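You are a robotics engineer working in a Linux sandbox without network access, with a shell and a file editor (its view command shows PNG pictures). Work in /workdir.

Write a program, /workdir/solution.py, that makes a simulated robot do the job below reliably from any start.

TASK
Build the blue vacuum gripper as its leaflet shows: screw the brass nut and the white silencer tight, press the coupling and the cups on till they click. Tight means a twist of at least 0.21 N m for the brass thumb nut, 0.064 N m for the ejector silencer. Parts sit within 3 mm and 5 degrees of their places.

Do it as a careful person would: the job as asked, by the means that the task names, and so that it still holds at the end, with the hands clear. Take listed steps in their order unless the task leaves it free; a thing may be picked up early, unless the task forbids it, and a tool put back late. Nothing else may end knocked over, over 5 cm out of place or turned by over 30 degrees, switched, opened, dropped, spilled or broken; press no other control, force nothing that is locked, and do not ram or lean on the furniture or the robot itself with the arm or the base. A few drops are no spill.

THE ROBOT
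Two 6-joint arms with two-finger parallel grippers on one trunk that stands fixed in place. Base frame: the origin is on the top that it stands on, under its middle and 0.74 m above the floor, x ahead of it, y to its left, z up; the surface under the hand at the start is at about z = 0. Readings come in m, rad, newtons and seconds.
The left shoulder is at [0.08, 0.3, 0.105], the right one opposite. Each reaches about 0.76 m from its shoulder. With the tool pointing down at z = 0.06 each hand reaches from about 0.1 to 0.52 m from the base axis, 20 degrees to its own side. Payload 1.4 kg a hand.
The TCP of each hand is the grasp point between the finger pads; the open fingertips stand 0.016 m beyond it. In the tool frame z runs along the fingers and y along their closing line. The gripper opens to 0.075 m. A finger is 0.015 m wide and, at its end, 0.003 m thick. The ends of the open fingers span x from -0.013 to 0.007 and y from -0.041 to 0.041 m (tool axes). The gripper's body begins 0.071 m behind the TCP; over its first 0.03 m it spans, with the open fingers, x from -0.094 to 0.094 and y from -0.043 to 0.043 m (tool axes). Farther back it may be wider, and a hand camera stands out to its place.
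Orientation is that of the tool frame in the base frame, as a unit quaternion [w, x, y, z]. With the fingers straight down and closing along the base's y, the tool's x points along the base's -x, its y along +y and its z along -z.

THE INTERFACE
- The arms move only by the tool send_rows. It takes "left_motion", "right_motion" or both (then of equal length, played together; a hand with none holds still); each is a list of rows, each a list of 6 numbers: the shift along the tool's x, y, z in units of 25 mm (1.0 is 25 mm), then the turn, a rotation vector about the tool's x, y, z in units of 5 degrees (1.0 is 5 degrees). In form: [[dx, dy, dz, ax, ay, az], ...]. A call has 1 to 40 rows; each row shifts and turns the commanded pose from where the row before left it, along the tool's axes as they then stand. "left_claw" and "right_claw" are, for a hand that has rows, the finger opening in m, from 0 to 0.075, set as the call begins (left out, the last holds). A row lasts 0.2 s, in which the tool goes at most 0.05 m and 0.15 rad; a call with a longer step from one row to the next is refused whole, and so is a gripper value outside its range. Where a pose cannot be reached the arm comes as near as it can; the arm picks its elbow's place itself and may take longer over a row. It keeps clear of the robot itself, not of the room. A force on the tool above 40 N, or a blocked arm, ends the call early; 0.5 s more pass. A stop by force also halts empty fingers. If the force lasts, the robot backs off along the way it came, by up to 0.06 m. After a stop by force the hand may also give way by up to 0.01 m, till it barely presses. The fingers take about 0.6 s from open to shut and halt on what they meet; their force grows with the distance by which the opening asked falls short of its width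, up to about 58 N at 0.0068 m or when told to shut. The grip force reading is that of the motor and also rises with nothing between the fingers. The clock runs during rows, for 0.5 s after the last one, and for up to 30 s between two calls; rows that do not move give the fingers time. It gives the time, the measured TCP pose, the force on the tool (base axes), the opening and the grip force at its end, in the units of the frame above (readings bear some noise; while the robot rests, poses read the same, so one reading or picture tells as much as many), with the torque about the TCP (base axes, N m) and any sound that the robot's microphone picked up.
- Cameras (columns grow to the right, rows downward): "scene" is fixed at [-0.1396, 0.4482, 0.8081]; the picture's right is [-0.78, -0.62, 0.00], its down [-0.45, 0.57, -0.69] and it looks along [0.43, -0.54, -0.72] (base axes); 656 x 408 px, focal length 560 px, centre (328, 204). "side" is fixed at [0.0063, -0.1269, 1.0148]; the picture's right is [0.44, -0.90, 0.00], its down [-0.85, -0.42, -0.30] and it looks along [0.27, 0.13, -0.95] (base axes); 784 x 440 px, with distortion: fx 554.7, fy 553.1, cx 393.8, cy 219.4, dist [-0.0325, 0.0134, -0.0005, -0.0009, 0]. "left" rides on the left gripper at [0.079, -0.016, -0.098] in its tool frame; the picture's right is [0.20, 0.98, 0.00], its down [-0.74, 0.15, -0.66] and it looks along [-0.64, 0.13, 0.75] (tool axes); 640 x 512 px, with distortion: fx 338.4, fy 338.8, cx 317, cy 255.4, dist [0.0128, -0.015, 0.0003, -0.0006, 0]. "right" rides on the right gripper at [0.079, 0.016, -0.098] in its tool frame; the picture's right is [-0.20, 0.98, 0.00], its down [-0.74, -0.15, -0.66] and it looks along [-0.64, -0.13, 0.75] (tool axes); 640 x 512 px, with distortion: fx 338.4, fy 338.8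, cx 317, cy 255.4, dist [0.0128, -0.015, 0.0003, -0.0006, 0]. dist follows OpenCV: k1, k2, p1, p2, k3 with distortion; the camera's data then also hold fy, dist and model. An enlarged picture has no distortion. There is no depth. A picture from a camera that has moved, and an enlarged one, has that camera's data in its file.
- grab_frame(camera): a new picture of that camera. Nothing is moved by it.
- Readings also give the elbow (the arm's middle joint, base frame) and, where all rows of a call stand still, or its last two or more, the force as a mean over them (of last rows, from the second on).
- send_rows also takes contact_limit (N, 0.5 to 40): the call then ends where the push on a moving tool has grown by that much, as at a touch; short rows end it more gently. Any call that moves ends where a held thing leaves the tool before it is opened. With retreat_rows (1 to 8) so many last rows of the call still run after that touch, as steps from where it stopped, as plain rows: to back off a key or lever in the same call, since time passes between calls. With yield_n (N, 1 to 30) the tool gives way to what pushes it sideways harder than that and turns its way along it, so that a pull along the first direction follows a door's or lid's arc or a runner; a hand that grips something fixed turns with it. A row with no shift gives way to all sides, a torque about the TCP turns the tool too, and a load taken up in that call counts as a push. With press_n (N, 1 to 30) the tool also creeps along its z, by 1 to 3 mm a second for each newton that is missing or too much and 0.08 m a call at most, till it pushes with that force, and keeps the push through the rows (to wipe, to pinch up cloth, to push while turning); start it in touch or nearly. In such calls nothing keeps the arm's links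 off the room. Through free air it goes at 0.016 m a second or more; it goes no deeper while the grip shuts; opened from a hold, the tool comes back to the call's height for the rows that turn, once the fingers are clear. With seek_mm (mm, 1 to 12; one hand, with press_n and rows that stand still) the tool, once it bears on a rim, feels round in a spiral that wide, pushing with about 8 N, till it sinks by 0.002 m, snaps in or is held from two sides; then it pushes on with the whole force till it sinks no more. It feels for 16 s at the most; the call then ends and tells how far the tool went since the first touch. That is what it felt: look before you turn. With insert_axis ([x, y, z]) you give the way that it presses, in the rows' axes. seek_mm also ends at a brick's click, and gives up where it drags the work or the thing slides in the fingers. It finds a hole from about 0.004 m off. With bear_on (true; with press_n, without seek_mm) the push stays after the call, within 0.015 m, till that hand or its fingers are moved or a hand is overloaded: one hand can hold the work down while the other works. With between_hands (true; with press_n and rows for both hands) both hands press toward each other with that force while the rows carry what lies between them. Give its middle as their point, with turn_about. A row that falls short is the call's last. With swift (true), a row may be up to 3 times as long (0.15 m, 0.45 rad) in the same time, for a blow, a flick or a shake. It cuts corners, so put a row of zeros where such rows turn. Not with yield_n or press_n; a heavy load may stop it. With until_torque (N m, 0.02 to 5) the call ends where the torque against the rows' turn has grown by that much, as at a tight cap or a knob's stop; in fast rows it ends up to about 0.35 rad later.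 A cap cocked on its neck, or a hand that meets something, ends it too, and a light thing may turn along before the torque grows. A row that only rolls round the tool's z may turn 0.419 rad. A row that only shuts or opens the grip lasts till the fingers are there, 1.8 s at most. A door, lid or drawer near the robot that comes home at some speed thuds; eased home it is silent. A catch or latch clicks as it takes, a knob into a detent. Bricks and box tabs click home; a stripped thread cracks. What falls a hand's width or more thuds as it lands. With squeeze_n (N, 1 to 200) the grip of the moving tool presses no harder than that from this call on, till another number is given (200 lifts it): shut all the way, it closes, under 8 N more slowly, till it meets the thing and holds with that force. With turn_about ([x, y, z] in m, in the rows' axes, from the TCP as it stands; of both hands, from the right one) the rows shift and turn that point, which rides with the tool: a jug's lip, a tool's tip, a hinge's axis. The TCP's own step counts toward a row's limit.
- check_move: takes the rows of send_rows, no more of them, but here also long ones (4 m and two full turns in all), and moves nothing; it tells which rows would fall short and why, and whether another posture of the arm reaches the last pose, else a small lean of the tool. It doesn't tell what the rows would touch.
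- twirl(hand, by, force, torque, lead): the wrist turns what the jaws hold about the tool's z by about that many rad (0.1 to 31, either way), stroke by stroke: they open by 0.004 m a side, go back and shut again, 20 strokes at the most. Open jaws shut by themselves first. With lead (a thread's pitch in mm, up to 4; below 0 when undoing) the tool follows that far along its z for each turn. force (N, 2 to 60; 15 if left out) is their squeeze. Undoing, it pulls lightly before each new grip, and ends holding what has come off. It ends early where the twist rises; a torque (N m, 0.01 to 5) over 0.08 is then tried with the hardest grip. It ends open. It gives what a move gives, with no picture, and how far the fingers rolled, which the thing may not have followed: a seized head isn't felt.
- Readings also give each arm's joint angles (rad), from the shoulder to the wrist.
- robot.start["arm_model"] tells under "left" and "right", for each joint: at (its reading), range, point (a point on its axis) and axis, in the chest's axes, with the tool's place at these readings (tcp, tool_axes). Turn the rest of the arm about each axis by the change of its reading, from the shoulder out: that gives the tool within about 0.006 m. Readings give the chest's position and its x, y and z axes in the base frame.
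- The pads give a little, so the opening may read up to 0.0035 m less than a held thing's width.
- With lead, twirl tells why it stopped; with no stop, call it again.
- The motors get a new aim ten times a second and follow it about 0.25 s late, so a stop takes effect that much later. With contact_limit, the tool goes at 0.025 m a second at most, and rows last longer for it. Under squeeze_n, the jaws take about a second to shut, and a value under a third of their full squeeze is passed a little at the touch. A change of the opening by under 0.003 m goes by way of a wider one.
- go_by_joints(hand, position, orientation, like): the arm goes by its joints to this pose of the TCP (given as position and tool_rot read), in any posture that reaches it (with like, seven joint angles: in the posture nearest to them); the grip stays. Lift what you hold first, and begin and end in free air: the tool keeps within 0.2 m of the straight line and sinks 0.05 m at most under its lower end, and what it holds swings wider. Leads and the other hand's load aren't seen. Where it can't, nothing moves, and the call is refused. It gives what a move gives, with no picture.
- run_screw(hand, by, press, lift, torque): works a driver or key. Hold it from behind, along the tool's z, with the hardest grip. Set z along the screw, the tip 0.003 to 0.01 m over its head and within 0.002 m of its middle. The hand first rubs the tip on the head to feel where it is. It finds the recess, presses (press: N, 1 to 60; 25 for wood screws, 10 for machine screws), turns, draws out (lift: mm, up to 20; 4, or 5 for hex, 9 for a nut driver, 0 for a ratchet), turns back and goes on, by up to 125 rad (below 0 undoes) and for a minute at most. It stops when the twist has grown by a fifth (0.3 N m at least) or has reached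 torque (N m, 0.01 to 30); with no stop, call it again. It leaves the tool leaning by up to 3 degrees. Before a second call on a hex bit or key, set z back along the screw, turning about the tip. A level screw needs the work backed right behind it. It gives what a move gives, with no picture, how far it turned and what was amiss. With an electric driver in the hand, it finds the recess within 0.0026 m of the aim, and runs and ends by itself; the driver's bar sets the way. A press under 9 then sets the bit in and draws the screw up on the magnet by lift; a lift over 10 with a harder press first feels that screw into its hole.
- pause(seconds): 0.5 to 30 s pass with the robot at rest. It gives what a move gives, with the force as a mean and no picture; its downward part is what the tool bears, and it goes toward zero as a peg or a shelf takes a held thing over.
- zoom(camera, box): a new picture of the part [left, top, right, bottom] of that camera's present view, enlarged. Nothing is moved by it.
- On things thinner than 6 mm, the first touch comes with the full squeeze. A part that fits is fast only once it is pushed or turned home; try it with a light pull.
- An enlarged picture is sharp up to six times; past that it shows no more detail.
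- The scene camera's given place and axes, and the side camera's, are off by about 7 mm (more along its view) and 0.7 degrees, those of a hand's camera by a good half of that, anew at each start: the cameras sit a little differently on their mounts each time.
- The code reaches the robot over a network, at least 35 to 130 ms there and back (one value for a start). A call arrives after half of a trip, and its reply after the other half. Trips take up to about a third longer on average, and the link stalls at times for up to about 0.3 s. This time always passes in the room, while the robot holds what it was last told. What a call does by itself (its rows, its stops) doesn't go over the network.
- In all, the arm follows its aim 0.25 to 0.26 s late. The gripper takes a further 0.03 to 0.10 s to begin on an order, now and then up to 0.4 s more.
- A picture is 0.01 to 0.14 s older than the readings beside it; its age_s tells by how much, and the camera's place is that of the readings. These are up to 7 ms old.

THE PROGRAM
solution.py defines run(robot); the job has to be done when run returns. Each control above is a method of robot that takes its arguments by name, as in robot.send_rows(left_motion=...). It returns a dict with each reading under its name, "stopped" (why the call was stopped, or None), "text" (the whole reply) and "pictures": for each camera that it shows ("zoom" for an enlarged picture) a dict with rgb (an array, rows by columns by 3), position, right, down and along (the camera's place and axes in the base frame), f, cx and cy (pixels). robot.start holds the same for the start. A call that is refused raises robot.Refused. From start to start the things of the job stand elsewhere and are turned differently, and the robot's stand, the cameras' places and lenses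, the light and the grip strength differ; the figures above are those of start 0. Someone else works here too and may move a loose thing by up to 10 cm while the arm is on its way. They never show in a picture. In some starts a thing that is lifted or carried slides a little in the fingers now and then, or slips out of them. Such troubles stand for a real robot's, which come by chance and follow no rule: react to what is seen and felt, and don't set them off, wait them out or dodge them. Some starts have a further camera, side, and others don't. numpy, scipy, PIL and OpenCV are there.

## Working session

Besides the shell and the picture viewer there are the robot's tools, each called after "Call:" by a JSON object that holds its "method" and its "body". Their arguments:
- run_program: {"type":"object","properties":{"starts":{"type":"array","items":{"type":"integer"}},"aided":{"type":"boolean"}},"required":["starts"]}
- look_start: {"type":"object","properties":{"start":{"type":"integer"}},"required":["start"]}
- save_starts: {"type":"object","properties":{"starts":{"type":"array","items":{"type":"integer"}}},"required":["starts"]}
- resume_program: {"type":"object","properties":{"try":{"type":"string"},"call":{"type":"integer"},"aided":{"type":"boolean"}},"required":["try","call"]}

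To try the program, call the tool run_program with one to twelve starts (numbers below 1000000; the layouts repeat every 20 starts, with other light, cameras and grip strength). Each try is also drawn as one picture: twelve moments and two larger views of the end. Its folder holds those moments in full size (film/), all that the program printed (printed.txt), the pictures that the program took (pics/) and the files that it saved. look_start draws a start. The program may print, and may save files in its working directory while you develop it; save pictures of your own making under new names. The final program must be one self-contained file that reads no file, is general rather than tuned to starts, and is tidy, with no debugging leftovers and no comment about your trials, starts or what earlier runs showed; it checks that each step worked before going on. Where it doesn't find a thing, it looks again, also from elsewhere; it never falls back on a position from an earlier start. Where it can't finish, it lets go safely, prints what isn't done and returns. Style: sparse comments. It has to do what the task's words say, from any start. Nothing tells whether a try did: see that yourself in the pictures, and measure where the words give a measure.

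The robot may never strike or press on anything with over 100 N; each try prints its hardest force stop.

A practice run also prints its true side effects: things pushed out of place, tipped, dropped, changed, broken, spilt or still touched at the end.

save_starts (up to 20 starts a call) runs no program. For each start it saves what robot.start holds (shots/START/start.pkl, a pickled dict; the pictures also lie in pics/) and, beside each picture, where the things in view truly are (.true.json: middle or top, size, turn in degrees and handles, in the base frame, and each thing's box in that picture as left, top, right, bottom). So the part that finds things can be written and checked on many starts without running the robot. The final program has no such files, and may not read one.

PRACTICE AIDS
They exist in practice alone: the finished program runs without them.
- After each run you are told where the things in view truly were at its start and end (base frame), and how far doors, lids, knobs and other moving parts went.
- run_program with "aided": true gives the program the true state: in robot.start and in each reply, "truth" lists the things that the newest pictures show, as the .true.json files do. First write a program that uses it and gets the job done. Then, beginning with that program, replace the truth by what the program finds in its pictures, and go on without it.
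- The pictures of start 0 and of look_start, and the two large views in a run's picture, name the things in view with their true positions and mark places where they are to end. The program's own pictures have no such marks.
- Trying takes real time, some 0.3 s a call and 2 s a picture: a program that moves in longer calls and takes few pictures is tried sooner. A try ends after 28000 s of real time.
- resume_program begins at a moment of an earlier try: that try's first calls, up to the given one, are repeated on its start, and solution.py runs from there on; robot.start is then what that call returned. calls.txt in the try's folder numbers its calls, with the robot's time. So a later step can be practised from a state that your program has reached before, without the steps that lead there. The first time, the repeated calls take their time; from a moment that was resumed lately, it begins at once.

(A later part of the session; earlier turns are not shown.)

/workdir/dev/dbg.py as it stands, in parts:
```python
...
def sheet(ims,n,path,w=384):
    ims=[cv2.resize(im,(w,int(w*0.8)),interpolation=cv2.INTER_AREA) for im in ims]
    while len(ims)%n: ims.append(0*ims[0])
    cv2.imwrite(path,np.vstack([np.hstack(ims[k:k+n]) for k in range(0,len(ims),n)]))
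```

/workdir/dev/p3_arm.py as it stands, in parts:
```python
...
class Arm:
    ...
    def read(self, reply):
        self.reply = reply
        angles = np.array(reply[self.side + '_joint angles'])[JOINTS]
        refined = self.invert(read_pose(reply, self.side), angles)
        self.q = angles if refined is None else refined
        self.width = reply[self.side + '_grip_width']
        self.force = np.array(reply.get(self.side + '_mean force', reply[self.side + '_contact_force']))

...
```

```bash
cd /workdir && cat dev/p2_vision.py
```

```text
# ---------------------------------------------------------------- seeing

class View:
    """A picture with the pose of its camera."""

    def __init__(self, picture, pose=None):
        axes = np.array([picture['right'], picture['down'], picture['along']]).T
        self.pose = frame(picture['position'], rot(rotvec(axes))) if pose is None else pose
        self.focal = np.array([picture['f'], picture.get('fy', picture['f'])])
        self.centre = np.array([picture['cx'], picture['cy']])
        self.dist = np.array(picture.get('dist', np.zeros(5)))
        self.size = np.array(picture['rgb'].shape[1::-1])
        smooth = cv2.GaussianBlur(picture['rgb'].astype(np.float32), (0, 0), 0.7)
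        red, green, blue = np.moveaxis(np.log(smooth + 8), -1, 0)
        self.tones = np.dstack([(red + green + blue) / 3, red - green, blue - green])
        self.signal = np.sqrt(smooth + 8)

    @property
    def eye(self):
        return self.pose[:3, 3]

    def bend(self, n):
        k1, k2, p1, p2, k3 = self.dist
        x, y = n[..., 0], n[..., 1]
        r = np.minimum(x * x + y * y, 2.0)
        gain = 1 + r * (k1 + r * (k2 + r * k3))
        return np.stack([x * gain + 2 * p1 * x * y + p2 * (r + 2 * x * x),
                         y * gain + 2 * p2 * x * y + p1 * (r + 2 * y * y)], -1)

    def depth(self, points):
        return (points - self.eye) @ self.pose[:3, 2]

    def pixel(self, points):
        local = (points - self.eye) @ self.pose[:3, :3]
        return self.bend(np.clip(local[..., :2] / np.maximum(local[..., 2:], 5 * MM), -9, 9)) * self.focal + self.centre

    def ray(self, pixels):
        target = (np.asarray(pixels, float) - self.centre) / self.focal
        n = target
        for _ in range(4):
            n = n + target - self.bend(n)
        return np.concatenate([n, np.ones_like(n[..., :1])], -1) @ self.pose[:3, :3].T

    def on_level(self, pixels, height):
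        ray = self.ray(pixels)
        return self.eye + ray * (height - self.eye[2]) / np.minimum(ray[..., 2:], -1e-3)

    def shows(self, pixels, border=3):
        return ((pixels > border) & (pixels < self.size - 1 - border)).all(-1)

    def scale(self, point):
        """Pixels to the metre at that point."""
        return self.focal[0] / max(self.depth(point), 0.02)

    def colours(self):
        light, red, blue = np.moveaxis(cv2.GaussianBlur(self.tones, (0, 0), 0.6), -1, 0)
        mat = (red < -0.22) & (red > -0.65) & (blue < 0.05) & (blue > -0.35)
        level = 4.6
        if (mat & (light > 4)).mean() > 0.05:
            level, mat_red, mat_blue = np.median(self.tones[mat & (light > 4)], axis=0)
            red, blue = red - mat_red - 0.38, blue - mat_blue - 0.13
        warm = red + 0.5 * blue
        dark = light < level - 0.8
        return {'brass': (blue < -0.42) & (warm < 0),
                'orange': (red > 0.3) & (warm >= 0),
                'blue': (blue > 0.17) & (red < -0.4),
                'pale': (np.abs(red + 0.03) < 0.17) & (np.abs(blue) < 0.2) & (light > level - 0.6),
                'dark': dark,
                'mat': (np.abs(red + 0.38) < 0.15) & (np.abs(blue + 0.13) < 0.17) & ~dark}

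    def draw(self, canvas, points, value=1, corner=(0, 0)):
        if (self.depth(points) > 0).any():
            hull = cv2.convexHull(((self.pixel(points) - corner) * 8).round().astype(np.int32))
            cv2.fillConvexPoly(canvas, hull, value, shift=3)

    def cover(self, things, margin=0):
        canvas = np.zeros(self.size[::-1], np.uint8)
        for thing in things:
            for points, _ in thing.shape.pieces:
                self.draw(canvas, in_front(self, apply(thing.pose, points)))
        return cv2.dilate(canvas, np.ones((2 * margin + 1,) * 2, np.uint8)) > 0


def in_front(view, points, near=0.02):
    """The corners of a convex solid, cut off where it reaches behind the camera."""
    depth = view.depth(points) - near
    front, back = points[depth > 0], points[depth <= 0]
    share = (depth[depth > 0][:, None] / (depth[depth > 0][:, None] - depth[depth <= 0]))[..., None]
    return np.r_[front, (front[:, None] + share * (back - front[:, None])).reshape(-1, 3)]


def sample(image, pixels):
    pixels = pixels.astype(np.float32)
    return cv2.remap(image, pixels[..., 0], pixels[..., 1], cv2.INTER_LINEAR, borderMode=cv2.BORDER_REPLICATE)


def hidden(points, eye, things, margin=0.0):
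    """Which points lie behind one of the things, seen from the eye."""
    covered = np.zeros(len(points), bool)
    way = unit(eye - points)
    for thing in things:
        along = ((thing.middle - points) * way).sum(1)
        miss = np.linalg.norm(points + along[:, None] * way - thing.middle, axis=1)
        reach = thing.shape.reach + margin
        near = np.flatnonzero(~covered & (miss < reach) & (along > -reach))
        if len(near):
            first = np.maximum(along[near] - reach, 0.4 * MM + 2 * margin)
            last = np.minimum(along[near] + reach, np.linalg.norm(eye - points[near], axis=1))
            steps = first[:, None] + (last - first)[:, None] * np.linspace(0, 1, 60)
            local = apply(inverse(thing.pose), points[near, None] + steps[..., None] * way[near, None])
            inside = thing.shape.gap(local) < margin if margin else thing.shape.contains(local)
            covered[near] = inside.any(1)
    return covered


def outline(view, things, others):
    """The visible edges of the things: points, their pixels and the normals in the picture."""
    points, ahead = [], []
    for thing in things:
        edges = thing.shape.edges(apply(inverse(thing.pose), view.eye))
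        points.append(apply(thing.pose, edges[:, :3]))
        ahead.append(apply(thing.pose, edges[:, :3] + 0.1 * MM * edges[:, 3:]))
    points, ahead = np.vstack(points), np.vstack(ahead)
    pixels = view.pixel(points)
    keep = view.shows(pixels) & (view.depth(points) > 0.03)
    keep[keep] = ~hidden(points[keep], view.eye, things)
    keep[keep] = ~hidden(points[keep], view.eye, others, 0.8 * MM)
    tangents = unit(view.pixel(ahead[keep]) - pixels[keep])
    return points[keep], pixels[keep], tangents[:, ::-1] * [-1, 1]


def best_shift(view, pixels, normals, reach):
    """The shift in the picture, up to reach pixels, that lays an outline on the most edges."""
    step = max(1.0, reach / 14)
    signal = cv2.GaussianBlur(view.signal, (0, 0), 0.6 * step)
    grid = np.arange(-reach, reach + 0.1, step)
    shifts = np.stack(np.meshgrid(grid, grid), -1).reshape(-1, 2)
    spots = pixels + shifts[:, None]
    change = np.linalg.norm(sample(signal, spots + normals * step) - sample(signal, spots - normals * step), axis=-1)
    score = (change / (change + 1.0)).mean(1)
    return shifts[np.argmax(score * (1 - 0.1 * (shifts ** 2).sum(1) / reach ** 2))]


def find_edges(view, pixels, normals, reach):
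    """For each point, the offset along its normal of the likeliest edge, and that edge's strength."""
    offsets = np.arange(-int(reach) - 2, int(reach) + 2.1, 0.5)
    spots = pixels[:, None] + normals[:, None] * offsets[:, None]
    side = normals[:, None, ::-1] * [-1, 1]
    profile = sum(sample(view.signal, spots + k * side) for k in (-1.5, 0, 1.5)) / 3
    change = np.linalg.norm(profile[:, 4:] - profile[:, :-4], axis=-1)
    left, mid, right = change[:, :-2], change[:, 1:-1], change[:, 2:]
    offsets = offsets[3:-3]
    worth = np.sqrt(mid) * ((mid >= left) & (mid > right)) * np.exp(-0.7 * (offsets / reach) ** 2)
    k = np.argmax(worth, axis=1)
    a, b, c = (values[np.arange(len(k)), k] for values in (left, mid, right))
    between = np.clip(0.25 * (a - c) / np.minimum(a - 2 * b + c, -1e-6), -0.25, 0.25)
    return offsets[k] + between, b * (worth.max(1) > 0)


@dataclass
class Fit:
    pose: np.ndarray
    support: float
    count: int
    information: np.ndarray


def fit_pose(views, things, others=(), search=4 * MM, spread=(4 * MM, 4 * DEG), first=1.5 * MM):
    """Lays the edges of rigidly joined things on the pictures and gives the pose of the first."""
    start = pose = things[0].pose
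    members = [(thing, inverse(start) @ thing.pose) for thing in things]
    prior = np.diag(1 / np.repeat(spread, 3) ** 2) if len(spread) == 2 else np.diag(1 / np.square(spread))

    def outlines():
        placed = [thing.at(pose @ offset) for thing, offset in members]
        return [(view, *outline(view, placed, others)) for view in views]

    view, points, pixels, normals = outlines()[0]
    if search and len(points) > 8:
        middle = points.mean(0)
        shift = best_shift(view, pixels, normals, search * view.scale(middle)) / view.scale(middle)
        start = pose = shifted(pose, view.pose[:3, :2] @ shift)
    support, count, information = 0.0, 0, np.zeros((6, 6))
    for reach in first * np.array([1, 0.6, 0.35, 0.2, 0.2]):
        matches = []
        for view, points, pixels, normals in outlines():
            if len(points):
                span = max(reach * view.scale(points.mean(0)), 1.5)
                offsets, strength = find_edges(view, pixels, normals, span)
                matches.append((view, apply(inverse(pose), points), pixels + normals * offsets[:, None], normals,
                                np.clip(strength / 0.4 - 0.4, 0, 1), np.full(len(points), max(span / 3, 0.5))))
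        if sum(len(match[1]) for match in matches) < 12:
            return Fit(pose, 0.0, 0, information)
        trust, width = (np.concatenate([match[k] for match in matches]) for k in (4, 5))

        def errors(at):
            return np.concatenate([((v.pixel(apply(at, local)) - seen) * n).sum(1) for v, local, seen, n, *_ in matches])

        slope = np.array([errors(nudged(pose, step)) - errors(pose) for step in np.eye(6) * 1e-6]).T / 1e-6
        for _ in range(4):
            error = errors(pose)
            weight = trust / (1 + (error / width) ** 2) ** 2 / (3 * width) ** 2
            information = slope.T @ (weight[:, None] * slope)
            pull = slope.T @ (weight * error) + prior @ difference(pose, start)
            pose = nudged(pose, -np.linalg.solve(information + prior, pull))
        good = (trust > 0.3) & (np.abs(errors(pose)) < 1.5 * width)
        support, count = good.mean(), int(good.sum())
    return Fit(pose, support, count, information)
```

```bash
cd /workdir && cat dev/p3_arm.py dev/e4.py dev/dbg.py
```

```text
# ---------------------------------------------------------------- arms

JOINTS = [0, 1, 3, 4, 5, 6]
FRICTION = np.array([4, 10, 8, 7, 7, 6]) * 1e-3  # how far each joint trails its aim, rad
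STILL = [0.0] * 6


def read_pose(reply, side):
    w, x, y, z = reply[side + '_tool_rot']
    return frame(reply[side + '_position'], Rotation.from_quat([x, y, z, w]).as_matrix())


class Arm:
    """One arm. Joint angles are those of the motors; poses are true ones, by way of the calibration."""

    def __init__(self, robot, side):
        self.robot, self.side = robot, side
        model, chest = robot.start['arm_model'][side], np.array(robot.start['chest position'])
        self.rest, self.limits = np.array(model['at'])[JOINTS], np.array(model['range'])[JOINTS]
        self.points, self.axes = np.array(model['point'])[JOINTS] + chest, unit(np.array(model['axis'])[JOINTS])
        self.rest_tool = frame(model['tcp'] + chest, rot(rotvec(np.array(model['tool_axes']).T)))
        self.given_mount = inverse(read_pose(robot.start, side)) @ View(robot.start['pictures'][side]).pose
        self.errors = np.zeros(16)  # joint offsets, sag under gravity, the camera's seat
        self.q = self.rest
        self.read(robot.start)
        self.aim, self.slack = self.q.copy(), np.zeros(6)
        self.held = None

    def links(self, q):
        poses, pose = [], np.eye(4)
        for point, axis, angle in zip(self.points, self.axes, q - self.rest):
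            turn = rot(axis * angle)
            pose = pose @ frame(point - turn @ point, turn)
            poses.append(pose)
        return np.array(poses)

    def chain(self, q):
        links = self.links(q)
        points = np.einsum('kij,kj->ki', links[:, :3, :3], self.points) + links[:, :3, 3]
        return links[-1] @ self.rest_tool, points, np.einsum('kij,kj->ki', links[:, :3, :3], self.axes)

    def invert(self, pose, q=None):
        if q is None:
            wrist = apply(pose, [0, 0, -0.17]) - self.points[0]
            bearing, sign = np.arctan2(wrist[1], wrist[0]), self.axes[0, 2]
            roll = (bearing - heading(pose)) % (2 * np.pi) - np.pi
            q = np.array([sign * bearing, 0.2, 1.6, 1.2, np.pi / 2, sign * roll])
        for _ in range(25):
            tool, points, axes = self.chain(q)
            miss = difference(pose, tool)
            if np.abs(miss).max() < 2e-5:
                return q
            slope = np.r_[np.cross(axes, tool[:3, 3] - points).T, axes.T]
            step = np.linalg.solve(slope.T @ slope + 1e-7 * np.eye(6), slope.T @ miss)
            q = q + step * min(1, 0.5 / np.abs(step).max())
        return None

    def bend(self, q, errors):
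        tool, points, axes = self.chain(q)
        masses = [(2, 1.0, points[2]), (3, 0.6, points[3]), (4, 0.4, points[4]), (5, 0.9, apply(tool, [0, 0, -0.11]))]
        torque = [sum(mass * np.cross(UP, at - points[j]) @ axes[j] for link, mass, at in masses if link > j)
                  for j in range(1, 5)]
        return errors[:6] + np.r_[0, errors[6:10] * torque, 0]

    def tool(self, q=None, errors=None):
        q, errors = self.q if q is None else q, self.errors if errors is None else errors
        return self.chain(q + self.bend(q, errors))[0]

    def mount(self, errors=None):
        return nudged(self.given_mount, (self.errors if errors is None else errors)[10:])

    def camera(self, q=None, errors=None):
        return self.tool(q, errors) @ self.mount(errors)

    def joints_for(self, pose, seed=None, margin=0.03):
        """The motor angles that put the tool there, or None if it is out of reach."""
        true = self.invert(pose, seed)
        if true is None:
            return None
        q = true - self.bend(true - self.bend(true, self.errors), self.errors)
        return q if (q > self.limits[:, 0] + margin).all() and (q < self.limits[:, 1] - margin).all() else None

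    def read(self, reply):
        self.reply = reply
        angles = np.array(reply[self.side + '_joint angles'])[JOINTS]
        refined = self.invert(read_pose(reply, self.side), angles)
        self.q = angles if refined is None else refined
        self.width = reply[self.side + '_grip_width']
        self.force = np.array(reply.get(self.side + '_mean force', reply[self.side + '_contact_force']))

    def rows(self, aims):
        rows, last = [], self.chain(self.aim)[0]
        for aim in aims:
            goal = self.chain(aim)[0]
            step = difference(goal, last)
            count = int(1 + max(np.linalg.norm(step[:3]) / 0.045, np.linalg.norm(step[3:]) / 0.145))
            for _ in range(count):
                rows.append(np.r_[step[:3] @ last[:3, :3] / 0.025, step[3:] @ last[:3, :3] / (5 * DEG)] / count)
                last = nudged(last, step / count)
        return [row.tolist() for row in rows]

    def send(self, rows, opening=None, **options):
        if opening is not None:
            options[self.side + '_claw'] = float(np.clip(opening, 0, 0.075))
        for k in range(0, len(rows), 40):
            self.read(self.robot.send_rows(**{self.side + '_motion': rows[k:k + 40]}, **options))
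            if self.reply['stopped']:
                break

    def lost_aim(self):
        self.aim, self.slack = self.q.copy(), np.zeros(6)

    def follow(self, path, opening=None, wait=0, **options):
        """Runs through motor angles, leading each joint by as much as its friction holds it back."""
        before, last, slack, aims = self.q, self.q, self.slack, []
        for q in path:
            slack = slack + (np.sign(q - last) * FRICTION - slack) * np.clip(np.abs(q - last) / 1.5e-3 - 0.3, 0, 1)
            aims.append(self.aim + q - before + slack - self.slack)
            last = q
        self.send(self.rows(aims) + [STILL] * wait, opening, **options)
        if self.reply['stopped']:
            self.lost_aim()
        else:
            self.aim, self.slack = aims[-1], np.clip(slack + last - self.q, -FRICTION, FRICTION)
        return not self.reply['stopped']

    def line(self, goal, step, start=None):
        """Motor angles along the straight way to a pose, or None if it leaves the arm's reach."""
        q = self.q if start is None else start
        origin = self.tool(q)
        way = difference(goal, origin)
        count = int(1 + max(np.linalg.norm(way[:3]) / step, np.linalg.norm(way[3:]) / 0.13))
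        path = []
        for k in range(count):
            q = self.joints_for(nudged(origin, way * (k + 1) / count), q, margin=0.005)
            if q is None:
                return None
            path.append(q)
        return path

    def sweep(self, goal, start=None):
        """Motor angles evenly spaced from here to other motor angles."""
        start = self.q if start is None else start
        tools = [self.chain(start + (goal - start) * share)[0] for share in np.linspace(0, 1, 5)]
        steps = np.array([difference(b, a) for a, b in zip(tools, tools[1:])])
        count = int(1 + 4 * max(np.linalg.norm(steps[:, :3], axis=1).max() / 0.036,
                                np.linalg.norm(steps[:, 3:], axis=1).max() / 0.13))
        return [start + (goal - start) * (k + 1) / count for k in range(count)]

    def move(self, goal, step=0.02, **options):
        path = self.line(goal, step)
        if path is None:
            raise Trouble(f'the {self.side} arm cannot reach the place')
        return self.follow(path, **options)

    def settle(self, goal, within, tries=6, point=(0, 0, 0)):
        """Corrects until a point of the tool lies that near to where the goal has it."""
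        for _ in range(tries):
            miss = apply(self.tool(), point) - apply(goal, point)
            turned = np.linalg.norm(difference(self.tool(), goal)[3:])
            if np.linalg.norm(miss * [1, 1, 0.6]) < within and turned < 0.4 * DEG + 4 * within:
                return True
            self.move(goal, step=0.01)
        return False

    def look(self, around=None, size=0.0):
        """The hand camera's whole picture, or the part of it that spans that size around a point."""
        if around is None:
            picture = self.robot.grab_frame(camera=self.side)['pictures'][self.side]
        else:
            whole = View(self.robot.start['pictures'][self.side], self.camera())
            half = np.clip(size * whole.scale(around) / 2, 43, 250) * np.array([1.25, 1])
            middle = np.clip(whole.pixel(around), half, whole.size - half)
            picture = self.robot.zoom(camera=self.side, box=np.r_[middle - half, middle + half].tolist())['pictures']['zoom']
        view = View(picture)
        q = self.invert(view.pose @ inverse(self.given_mount), self.q)
        self.q = self.q if q is None else q
        view.pose, view.q = self.camera(), self.q
        return view
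import pickle
_V=View.__init__
def _init(s,picture,pose=None): _V(s,picture,pose); s.pic=picture
View.__init__=_init
def run(robot):
    rng=np.random.default_rng(1); D=[]
    T=robot.start['truth']
    pump=[t for t in T if t['name']=='blue pump head']
    arms={h:Arm(robot,h) for h in ('right','left')}
    for h,a in arms.items():
        a.errors[:6]=np.radians({'right':[1.19,-0.8,0.61,-1.03,1.85,1.54],'left':[2.17,-1.85,2.35,-3.55,4.,1.66]}[h])
    body=None
    for h,a in arms.items():
        sg=1 if h=='right' else -1
        park=a.joints_for(frame([.25,-.3*sg,.13],hand_turn(0)))
        a.follow(a.sweep(park))
        a.follow(a.sweep(a.joints_for(frame([.13,-.16*sg,.13],hand_turn(.5*sg)))),wait=1)
        for w in (0.075,0.04,0.012,0.075):
            a.follow([a.q],opening=w,wait=4); v=a.look(apply(a.tool(),[0,0,-.01]),.11)
            D.append(dict(kind='finger',h=h,w=a.width,pic=v.pic,q=a.q,mount=a.given_mount))
        if body is None:
            T=robot.grab_frame(camera=h)['truth']; body=np.array([t['centre'] for t in T if t['name']=='gripper body'][0]); body[2]=.045
            print([(t['name'],np.round(np.array(t['centre'])-body,3).tolist(),t['size'],t['yaw']) for t in T if 'leaflet' in t['name'] or 'rack' in t['name']],body)
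        for i in range(22):
            for k in range(2000):
                p=np.array([rng.uniform(.1,body[0]+.05),rng.uniform(body[1]-.24,body[1]+.3),rng.uniform(.095,.15)])
                d=body-p
                if np.abs(d[0])<.09 and abs(d[1])<.16: p[2]=max(p[2],.125)
                if np.linalg.norm(p[:2])<.17 or np.linalg.norm(d[:2])>.24 or p[1]*sg>.15: continue
                yaw=rng.uniform(-2,2); R=rot(rng.normal(0,.08,3)*[1,1,0])@hand_turn(yaw,rng.uniform(-.25,.35))
                q=a.joints_for(frame(p,R),margin=.06)
                if q is None or np.linalg.norm(p[:2]-a.points[0,:2])<.15: continue
                u=View(robot.start['pictures'][h],a.camera(q)).pixel(body+np.array([[0,.09,0],[0,-.09,0]]))
                if (u[:,1]<270).all() and (u>10).all() and (u[:,0]<630).all(): break
            else: continue
            if np.linalg.norm(a.tool()[:3,3]-p)>.05:
                for z in (.14,.13,.12,.11):
                    up=a.line(frame(np.r_[a.tool()[:2,3],z],a.tool()[:3,:3]),.03)
                    if up: a.follow(up); break
            path=a.sweep(q); q2=a.joints_for(frame(np.r_[p[:2],max(p[2],.125)],R))
            if q2 is not None: path=a.sweep(q2)+a.sweep(q,q2)
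            ok=a.follow(path,wait=1); e=difference(a.tool(),frame(p,R))
            v=a.look(body,.21)
            D.append(dict(kind='body',h=h,pic=v.pic,q=a.q,mount=a.given_mount,e=e,slack=a.slack,ok=ok,dq=a.q-q,pose=v.pose))
        a.follow(a.sweep(park))
    pickle.dump((D,body,{k:v for k,v in robot.start.items() if k!='truth'}),open('data.pkl','wb'))
def overlay(view_pic, view, things, others=(), gamma=0.7, col=(0,0,255), im=None):
    if im is None: im=(255*(view_pic['rgb'][:,:,::-1]/255.)**gamma).astype(np.uint8).copy()
    for p in outline(view,things,others)[1]: cv2.circle(im,tuple((p*8).round().astype(int).tolist()),8,col,-1,16,3)
    return im
def sheet(ims,n,path,w=384):
    ims=[cv2.resize(im,(w,int(w*0.8)),interpolation=cv2.INTER_AREA) for im in ims]
    while len(ims)%n: ims.append(0*ims[0])
    cv2.imwrite(path,np.vstack([np.hstack(ims[k:k+n]) for k in range(0,len(ims),n)]))
```

```bash
cd /workdir && python - <<'E'
import re
s=open('dev/e4.py').read()
s=s.replace("""        if body is None:
            T=robot.grab_frame(camera=h)['truth']; body=np.array([t['centre'] for t in T if t['name']=='gripper body'][0]); body[2]=.045
            print([(t['name'],np.round(np.array(t['centre'])-body,3).tolist(),t['size'],t['yaw']) for t in T if 'leaflet' in t['name'] or 'rack' in t['name']],body)
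""","")
s=s.replace("    body=None\n","    body=np.array(pump[0]['centre'])+[-.02,-.375,0]; body[2]=.045\n")
s=s.replace("    pickle.dump","""    T=robot.grab_frame(camera='scene')['truth']
    print([(t['name'],np.round(np.array(t['centre'])-body,3).tolist(),t['size'],t['yaw']) for t in T if 'leaflet' in t['name'] or 'rack' in t['name'] or 'body' in t['name']],body)
    pickle.dump""")
open('dev/e4.py','w').write(s)
import pickle
for n in (1,2,6,7,8,9):
    st=pickle.load(open(f'shots/{n}/start.pkl','rb'))
    import json,glob
    T=[]
    for f in glob.glob(f'shots/{n}/pics/*.true.json'):
        j=json.load(open(f))
        T+= j if isinstance(j,list) else j.get('things',[])
    print(n,{t['name']:t.get('centre') for t in T if 'pump head' in t['name'] or 'body' in t['name'] or 'rack' in t['name']})
E
cat dev/p1_geom.py dev/p2_vision.py dev/p3_arm.py dev/e4.py > solution.py; ls runs/007_start1/pics
```

```text
1 {'blue pump head': [0.36, 0.32, 0.013]}
2 {'blue pump head': [0.36, 0.32, 0.013]}
6 {'blue pump head': [0.31, 0.27, 0.013]}
7 {'blue pump head': [0.31, 0.22, 0.013]}
8 {'blue pump head': [0.31, 0.22, 0.013]}
9 {'blue pump head': [0.36, 0.32, 0.013]}
000_left.json
000_left.png
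000_right.json
000_right.png
000_scene.json
000_scene.png
000_side.json
000_side.png
005_zoom.json
005_zoom.png
007_zoom.json
007_zoom.png
009_zoom.json
009_zoom.png
012_zoom.json
012_zoom.png
013_right.json
013_right.png
```

Call:
{"method": "run_program", "body": {"starts": [1,2,6,7,8,9], "aided": true}}

```text
start 1: the program ran to its end; ended at 177 s after 150 calls; force stops 0; side effects: none; picture: runs/008_start1/film.png
truly, at the start (base frame, m): cup stem middle [0.205, -0.112, 0.024], turned 174.0 degrees; cup stem middle [0.436, -0.037, 0.024], turned -81.0 degrees; cup stem middle [0.208, -0.061, 0.024], turned 56.0 degrees; cup stem middle [0.257, -0.055, 0.024], turned 90.0 degrees; clamp plate middle [0.379, -0.27, 0.005], turned 1.0 degrees; brass thumb nut middle [0.339, -0.192, 0.008], turned -87.0 degrees; ejector silencer middle [0.127, 0.049, 0.015], turned 127.0 degrees; hose coupling middle [0.449, 0.016, 0.012], turned -44.0 degrees; suction cup middle [0.199, 0.045, 0.012], turned -56.0 degrees; suction cup middle [0.315, 0.243, 0.012], turned 94.0 degrees; suction cup middle [0.346, -0.342, 0.012], turned -74.0 degrees; suction cup middle [0.307, 0.076, 0.012], turned -100.0 degrees; blue pump head middle [0.36, 0.32, 0.013], turned -90.0 degrees; inlet filter middle [0.465, 0.33, 0.02], turned -90.0 degrees; valve plate middle [0.36, 0.408, 0.005], turned -90.0 degrees; pump diaphragm middle [0.468, 0.405, 0.007], turned -90.0 degrees
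truly, at the end (base frame, m): cup stem middle [0.205, -0.112, 0.024], turned 174.0 degrees; cup stem middle [0.436, -0.037, 0.024], turned -81.0 degrees; cup stem middle [0.208, -0.061, 0.024], turned 56.0 degrees; cup stem middle [0.257, -0.055, 0.024], turned 90.0 degrees; clamp plate middle [0.379, -0.27, 0.005], turned 1.0 degrees; brass thumb nut middle [0.339, -0.192, 0.008], turned -87.0 degrees; ejector silencer middle [0.127, 0.049, 0.015], turned 127.0 degrees; hose coupling middle [0.449, 0.016, 0.012], turned -44.0 degrees; suction cup middle [0.199, 0.045, 0.012], turned -56.0 degrees; suction cup middle [0.315, 0.243, 0.012], turned 94.0 degrees; suction cup middle [0.346, -0.342, 0.012], turned -74.0 degrees; suction cup middle [0.307, 0.076, 0.012], turned -100.0 degrees; black thumb nut middle [0.235, 0.408, 0.008], turned -90.0 degrees; blue pump head middle [0.36, 0.32, 0.013], turned -90.0 degrees; green lens middle [0.17, -0.455, 0.028], turned -90.0 degrees; valve plate middle [0.36, 0.408, 0.005], turned -90.0 degrees
[] [ 0.34  -0.055  0.045]

start 2: the program ran to its end; ended at 188 s after 149 calls; force stops 0; side effects: none; picture: runs/008_start2/film.png
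truly, at the start (base frame, m): cup stem middle [0.255, 0.024, 0.024], turned 11.0 degrees; cup stem middle [0.419, -0.21, 0.024], turned 85.0 degrees; cup stem middle [0.165, 0.063, 0.024], turned -93.0 degrees; cup stem middle [0.228, 0.067, 0.024], turned -43.0 degrees; clamp plate middle [0.344, -0.261, 0.005], turned 72.0 degrees; brass thumb nut middle [0.147, -0.196, 0.008], turned 41.0 degrees; ejector silencer middle [0.125, -0.014, 0.015], turned 90.0 degrees; hose coupling middle [0.472, -0.247, 0.012], turned -95.0 degrees; suction cup middle [0.298, 0.178, 0.012], turned 39.0 degrees; suction cup middle [0.454, -0.12, 0.012], turned -171.0 degrees; suction cup middle [0.235, -0.077, 0.012], turned -151.0 degrees; suction cup middle [0.54, -0.258, 0.012], turned -173.0 degrees; blue pump head middle [0.36, 0.32, 0.013], turned -90.0 degrees; inlet filter middle [0.465, 0.33, 0.02], turned -90.0 degrees; valve plate middle [0.36, 0.408, 0.005], turned -90.0 degrees; pump diaphragm middle [0.468, 0.405, 0.007], turned -90.0 degrees
truly, at the end (base frame, m): cup stem middle [0.255, 0.024, 0.024], turned 11.0 degrees; cup stem middle [0.419, -0.21, 0.024], turned 85.0 degrees; cup stem middle [0.165, 0.063, 0.024], turned -93.0 degrees; cup stem middle [0.228, 0.067, 0.024], turned -43.0 degrees; clamp plate middle [0.344, -0.261, 0.005], turned 72.0 degrees; brass thumb nut middle [0.147, -0.196, 0.008], turned 41.0 degrees; ejector silencer middle [0.125, -0.014, 0.015], turned 90.0 degrees; hose coupling middle [0.472, -0.247, 0.012], turned -95.0 degrees; suction cup middle [0.298, 0.178, 0.012], turned 39.0 degrees; suction cup middle [0.454, -0.12, 0.012], turned -171.0 degrees; suction cup middle [0.235, -0.077, 0.012], turned -151.0 degrees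; suction cup middle [0.54, -0.258, 0.012], turned -173.0 degrees; blue pump head middle [0.36, 0.32, 0.013], turned -90.0 degrees; green lens middle [0.17, -0.455, 0.028], turned -90.0 degrees; valve plate middle [0.36, 0.408, 0.005], turned -90.0 degrees; black thumb nut middle [0.235, 0.465, 0.008], turned -90.0 degrees
[] [ 0.34  -0.055  0.045]

start 6: the program ran to its end; ended at 182 s after 152 calls; force stops 0; side effects: none; picture: runs/008_start6/film.png
truly, at the start (base frame, m): cup stem middle [0.18, -0.017, 0.024], turned -132.0 degrees; cup stem middle [0.209, 0.11, 0.024], turned 84.0 degrees; cup stem middle [0.292, 0.16, 0.024], turned -66.0 degrees; cup stem middle [0.182, -0.09, 0.024], turned -40.0 degrees; clamp plate middle [0.236, -0.344, 0.005], turned 150.0 degrees; brass thumb nut middle [0.078, -0.167, 0.008], turned 103.0 degrees; ejector silencer middle [0.201, -0.205, 0.015], turned 33.0 degrees; hose coupling middle [0.41, -0.096, 0.012], turned 16.0 degrees; suction cup middle [0.407, 0.05, 0.012], turned -54.0 degrees; suction cup middle [0.192, -0.142, 0.012], turned 161.0 degrees; suction cup middle [0.123, -0.044, 0.012], turned -127.0 degrees; suction cup middle [0.386, -0.336, 0.012], turned -172.0 degrees; inlet filter middle [0.415, 0.28, 0.02], turned -90.0 degrees; pump diaphragm middle [0.418, 0.355, 0.007], turned -90.0 degrees; blue pump head middle [0.31, 0.27, 0.013], turned -90.0 degrees; valve plate middle [0.31, 0.358, 0.005], turned -90.0 degrees
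truly, at the end (base frame, m): cup stem middle [0.18, -0.017, 0.024], turned -132.0 degrees; cup stem middle [0.209, 0.11, 0.024], turned 84.0 degrees; cup stem middle [0.292, 0.16, 0.024], turned -66.0 degrees; cup stem middle [0.182, -0.09, 0.024], turned -40.0 degrees; clamp plate middle [0.236, -0.344, 0.005], turned 150.0 degrees; brass thumb nut middle [0.078, -0.167, 0.008], turned 103.0 degrees; ejector silencer middle [0.201, -0.205, 0.015], turned 33.0 degrees; hose coupling middle [0.41, -0.096, 0.012], turned 16.0 degrees; suction cup middle [0.407, 0.05, 0.012], turned -54.0 degrees; suction cup middle [0.192, -0.142, 0.012], turned 161.0 degrees; suction cup middle [0.123, -0.044, 0.012], turned -127.0 degrees; suction cup middle [0.386, -0.336, 0.012], turned -172.0 degrees; blue pump head middle [0.31, 0.27, 0.013], turned -90.0 degrees; black thumb nut middle [0.185, 0.358, 0.008], turned -90.0 degrees; valve plate middle [0.31, 0.358, 0.005], turned -90.0 degrees; inlet filter middle [0.415, 0.28, 0.02], turned -90.0 degrees
[] [ 0.29  -0.105  0.045]

start 7: the program ran to its end; ended at 174 s after 148 calls; force stops 0; side effects: none; picture: runs/008_start7/film.png
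truly, at the start (base frame, m): cup stem middle [0.379, -0.074, 0.024], turned 148.0 degrees; cup stem middle [0.203, -0.317, 0.024], turned 23.0 degrees; cup stem middle [0.193, -0.059, 0.024], turned 158.0 degrees; cup stem middle [0.158, -0.213, 0.024], turned 168.0 degrees; clamp plate middle [0.365, -0.329, 0.005], turned -30.0 degrees; brass thumb nut middle [0.246, 0.018, 0.008], turned 108.0 degrees; ejector silencer middle [0.273, -0.349, 0.015], turned 31.0 degrees; hose coupling middle [0.197, -0.182, 0.012], turned -33.0 degrees; suction cup middle [0.205, -0.122, 0.012], turned 88.0 degrees; suction cup middle [0.113, -0.1, 0.012], turned 44.0 degrees; suction cup middle [0.045, -0.116, 0.012], turned 134.0 degrees; suction cup middle [0.303, -0.467, 0.012], turned 100.0 degrees; pump diaphragm middle [0.418, 0.305, 0.007], turned -90.0 degrees; inlet filter middle [0.415, 0.23, 0.02], turned -90.0 degrees; valve plate middle [0.31, 0.308, 0.005], turned -90.0 degrees; blue pump head middle [0.31, 0.22, 0.013], turned -90.0 degrees
truly, at the end (base frame, m): cup stem middle [0.379, -0.074, 0.024], turned 148.0 degrees; cup stem middle [0.203, -0.317, 0.024], turned 23.0 degrees; cup stem middle [0.193, -0.059, 0.024], turned 158.0 degrees; cup stem middle [0.158, -0.213, 0.024], turned 168.0 degrees; clamp plate middle [0.365, -0.329, 0.005], turned -30.0 degrees; brass thumb nut middle [0.246, 0.018, 0.008], turned 108.0 degrees; ejector silencer middle [0.273, -0.349, 0.015], turned 31.0 degrees; hose coupling middle [0.197, -0.182, 0.012], turned -33.0 degrees; suction cup middle [0.205, -0.122, 0.012], turned 88.0 degrees; suction cup middle [0.113, -0.1, 0.012], turned 44.0 degrees; suction cup middle [0.045, -0.116, 0.012], turned 134.0 degrees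; suction cup middle [0.303, -0.467, 0.012], turned 100.0 degrees; black thumb nut middle [0.185, 0.308, 0.008], turned -90.0 degrees; valve plate middle [0.31, 0.308, 0.005], turned -90.0 degrees; black thumb nut middle [0.185, 0.365, 0.008], turned -90.0 degrees; blue pump head middle [0.31, 0.22, 0.013], turned -90.0 degrees
[] [ 0.29  -0.155  0.045]

start 8: the program ran to its end; ended at 178 s after 148 calls; force stops 0; side effects: none; picture: runs/008_start8/film.png
truly, at the start (base frame, m): cup stem middle [0.473, 0.132, 0.024], turned 150.0 degrees; cup stem middle [0.085, -0.151, 0.024], turned -138.0 degrees; cup stem middle [0.311, 0.121, 0.024], turned 137.0 degrees; cup stem middle [0.429, -0.265, 0.024], turned -61.0 degrees; clamp plate middle [0.282, -0.41, 0.005], turned -109.0 degrees; brass thumb nut middle [0.137, -0.2, 0.008], turned 74.0 degrees; ejector silencer middle [0.22, -0.313, 0.015], turned -12.0 degrees; hose coupling middle [0.159, -0.38, 0.012], turned 158.0 degrees; suction cup middle [0.226, 0.119, 0.012], turned 40.0 degrees; suction cup middle [0.335, -0.29, 0.012], turned -143.0 degrees; suction cup middle [0.162, -0.08, 0.012], turned 106.0 degrees; suction cup middle [0.192, -0.024, 0.012], turned 7.0 degrees; pump diaphragm middle [0.418, 0.305, 0.007], turned -90.0 degrees; inlet filter middle [0.415, 0.23, 0.02], turned -90.0 degrees; valve plate middle [0.31, 0.308, 0.005], turned -90.0 degrees; blue pump head middle [0.31, 0.22, 0.013], turned -90.0 degrees
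truly, at the end (base frame, m): cup stem middle [0.473, 0.132, 0.024], turned 150.0 degrees; cup stem middle [0.085, -0.151, 0.024], turned -138.0 degrees; cup stem middle [0.311, 0.121, 0.024], turned 137.0 degrees; cup stem middle [0.429, -0.265, 0.024], turned -61.0 degrees; clamp plate middle [0.282, -0.41, 0.005], turned -109.0 degrees; brass thumb nut middle [0.137, -0.2, 0.008], turned 74.0 degrees; ejector silencer middle [0.22, -0.313, 0.015], turned -12.0 degrees; hose coupling middle [0.159, -0.38, 0.012], turned 158.0 degrees; suction cup middle [0.226, 0.119, 0.012], turned 40.0 degrees; suction cup middle [0.335, -0.29, 0.012], turned -143.0 degrees; suction cup middle [0.162, -0.08, 0.012], turned 106.0 degrees; suction cup middle [0.192, -0.024, 0.012], turned 7.0 degrees; black thumb nut middle [0.185, 0.308, 0.008], turned -90.0 degrees; valve plate middle [0.31, 0.308, 0.005], turned -90.0 degrees; black thumb nut middle [0.185, 0.365, 0.008], turned -90.0 degrees; blue pump head middle [0.31, 0.22, 0.013], turned -90.0 degrees
[] [ 0.29  -0.155  0.045]

start 9: the program ran to its end; ended at 174 s after 150 calls; force stops 0; side effects: none; picture: runs/008_start9/film.png
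truly, at the start (base frame, m): cup stem middle [0.207, 0.027, 0.024], turned 155.0 degrees; cup stem middle [0.439, 0.061, 0.024], turned 12.0 degrees; cup stem middle [0.439, 0.251, 0.024], turned -22.0 degrees; cup stem middle [0.361, -0.189, 0.024], turned -59.0 degrees; clamp plate middle [0.358, -0.368, 0.005], turned 74.0 degrees; brass thumb nut middle [0.388, 0.234, 0.008], turned 158.0 degrees; ejector silencer middle [0.475, 0.146, 0.015], turned 124.0 degrees; hose coupling middle [0.166, -0.127, 0.012], turned -92.0 degrees; suction cup middle [0.479, -0.067, 0.012], turned -149.0 degrees; suction cup middle [0.309, -0.227, 0.012], turned -110.0 degrees; suction cup middle [0.238, -0.169, 0.012], turned -58.0 degrees; suction cup middle [0.45, -0.166, 0.012], turned -140.0 degrees; blue pump head middle [0.36, 0.32, 0.013], turned -90.0 degrees; inlet filter middle [0.465, 0.33, 0.02], turned -90.0 degrees; valve plate middle [0.36, 0.408, 0.005], turned -90.0 degrees; pump diaphragm middle [0.468, 0.405, 0.007], turned -90.0 degrees
truly, at the end (base frame, m): cup stem middle [0.207, 0.027, 0.024], turned 155.0 degrees; cup stem middle [0.439, 0.061, 0.024], turned 12.0 degrees; cup stem middle [0.439, 0.251, 0.024], turned -22.0 degrees; cup stem middle [0.361, -0.189, 0.024], turned -59.0 degrees; clamp plate middle [0.358, -0.368, 0.005], turned 74.0 degrees; brass thumb nut middle [0.388, 0.234, 0.008], turned 158.0 degrees; ejector silencer middle [0.475, 0.146, 0.015], turned 124.0 degrees; hose coupling middle [0.166, -0.127, 0.012], turned -92.0 degrees; suction cup middle [0.479, -0.067, 0.012], turned -149.0 degrees; suction cup middle [0.309, -0.227, 0.012], turned -110.0 degrees; suction cup middle [0.238, -0.169, 0.012], turned -58.0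 degrees; suction cup middle [0.45, -0.166, 0.012], turned -140.0 degrees; black thumb nut middle [0.235, 0.408, 0.008], turned -90.0 degrees; blue pump head middle [0.36, 0.32, 0.013], turned -90.0 degrees; green lens middle [0.17, -0.455, 0.028], turned -90.0 degrees; valve plate middle [0.36, 0.408, 0.005], turned -90.0 degrees
[] [ 0.34  -0.055  0.045]
```

```bash
cd /workdir && cat > /tmp/load.py <<'E'
import pickle,sys,time
for f in ('p1_geom','p2_vision','p3_arm','dbg'):
    exec(open(f'/workdir/dev/{f}.py').read())
np.set_printoptions(precision=2,suppress=True,linewidth=170)
class R:
    def __init__(s,st): s.start=st
E
cat > /tmp/a1.py <<'E'
exec(open('/tmp/load.py').read())
D,body,st=pickle.load(open('runs/008_start1/data.pkl','rb'))
F=[d for d in D if d['kind']=='finger']
print([ (d['h'],d['w']) for d in F])
ims=[(255*(d['pic']['rgb'][:,:,::-1]/255.)**.6).astype(np.uint8) for d in F[:3]+F[4:7]]
sheet(ims,3,'/tmp/f.png',w=640)
E
python /tmp/a1.py
```

```text
[('right', 0.0749), ('right', 0.0397), ('right', 0.012), ('right', 0.0749), ('left', 0.075), ('left', 0.0399), ('left', 0.012), ('left', 0.0749)]
```

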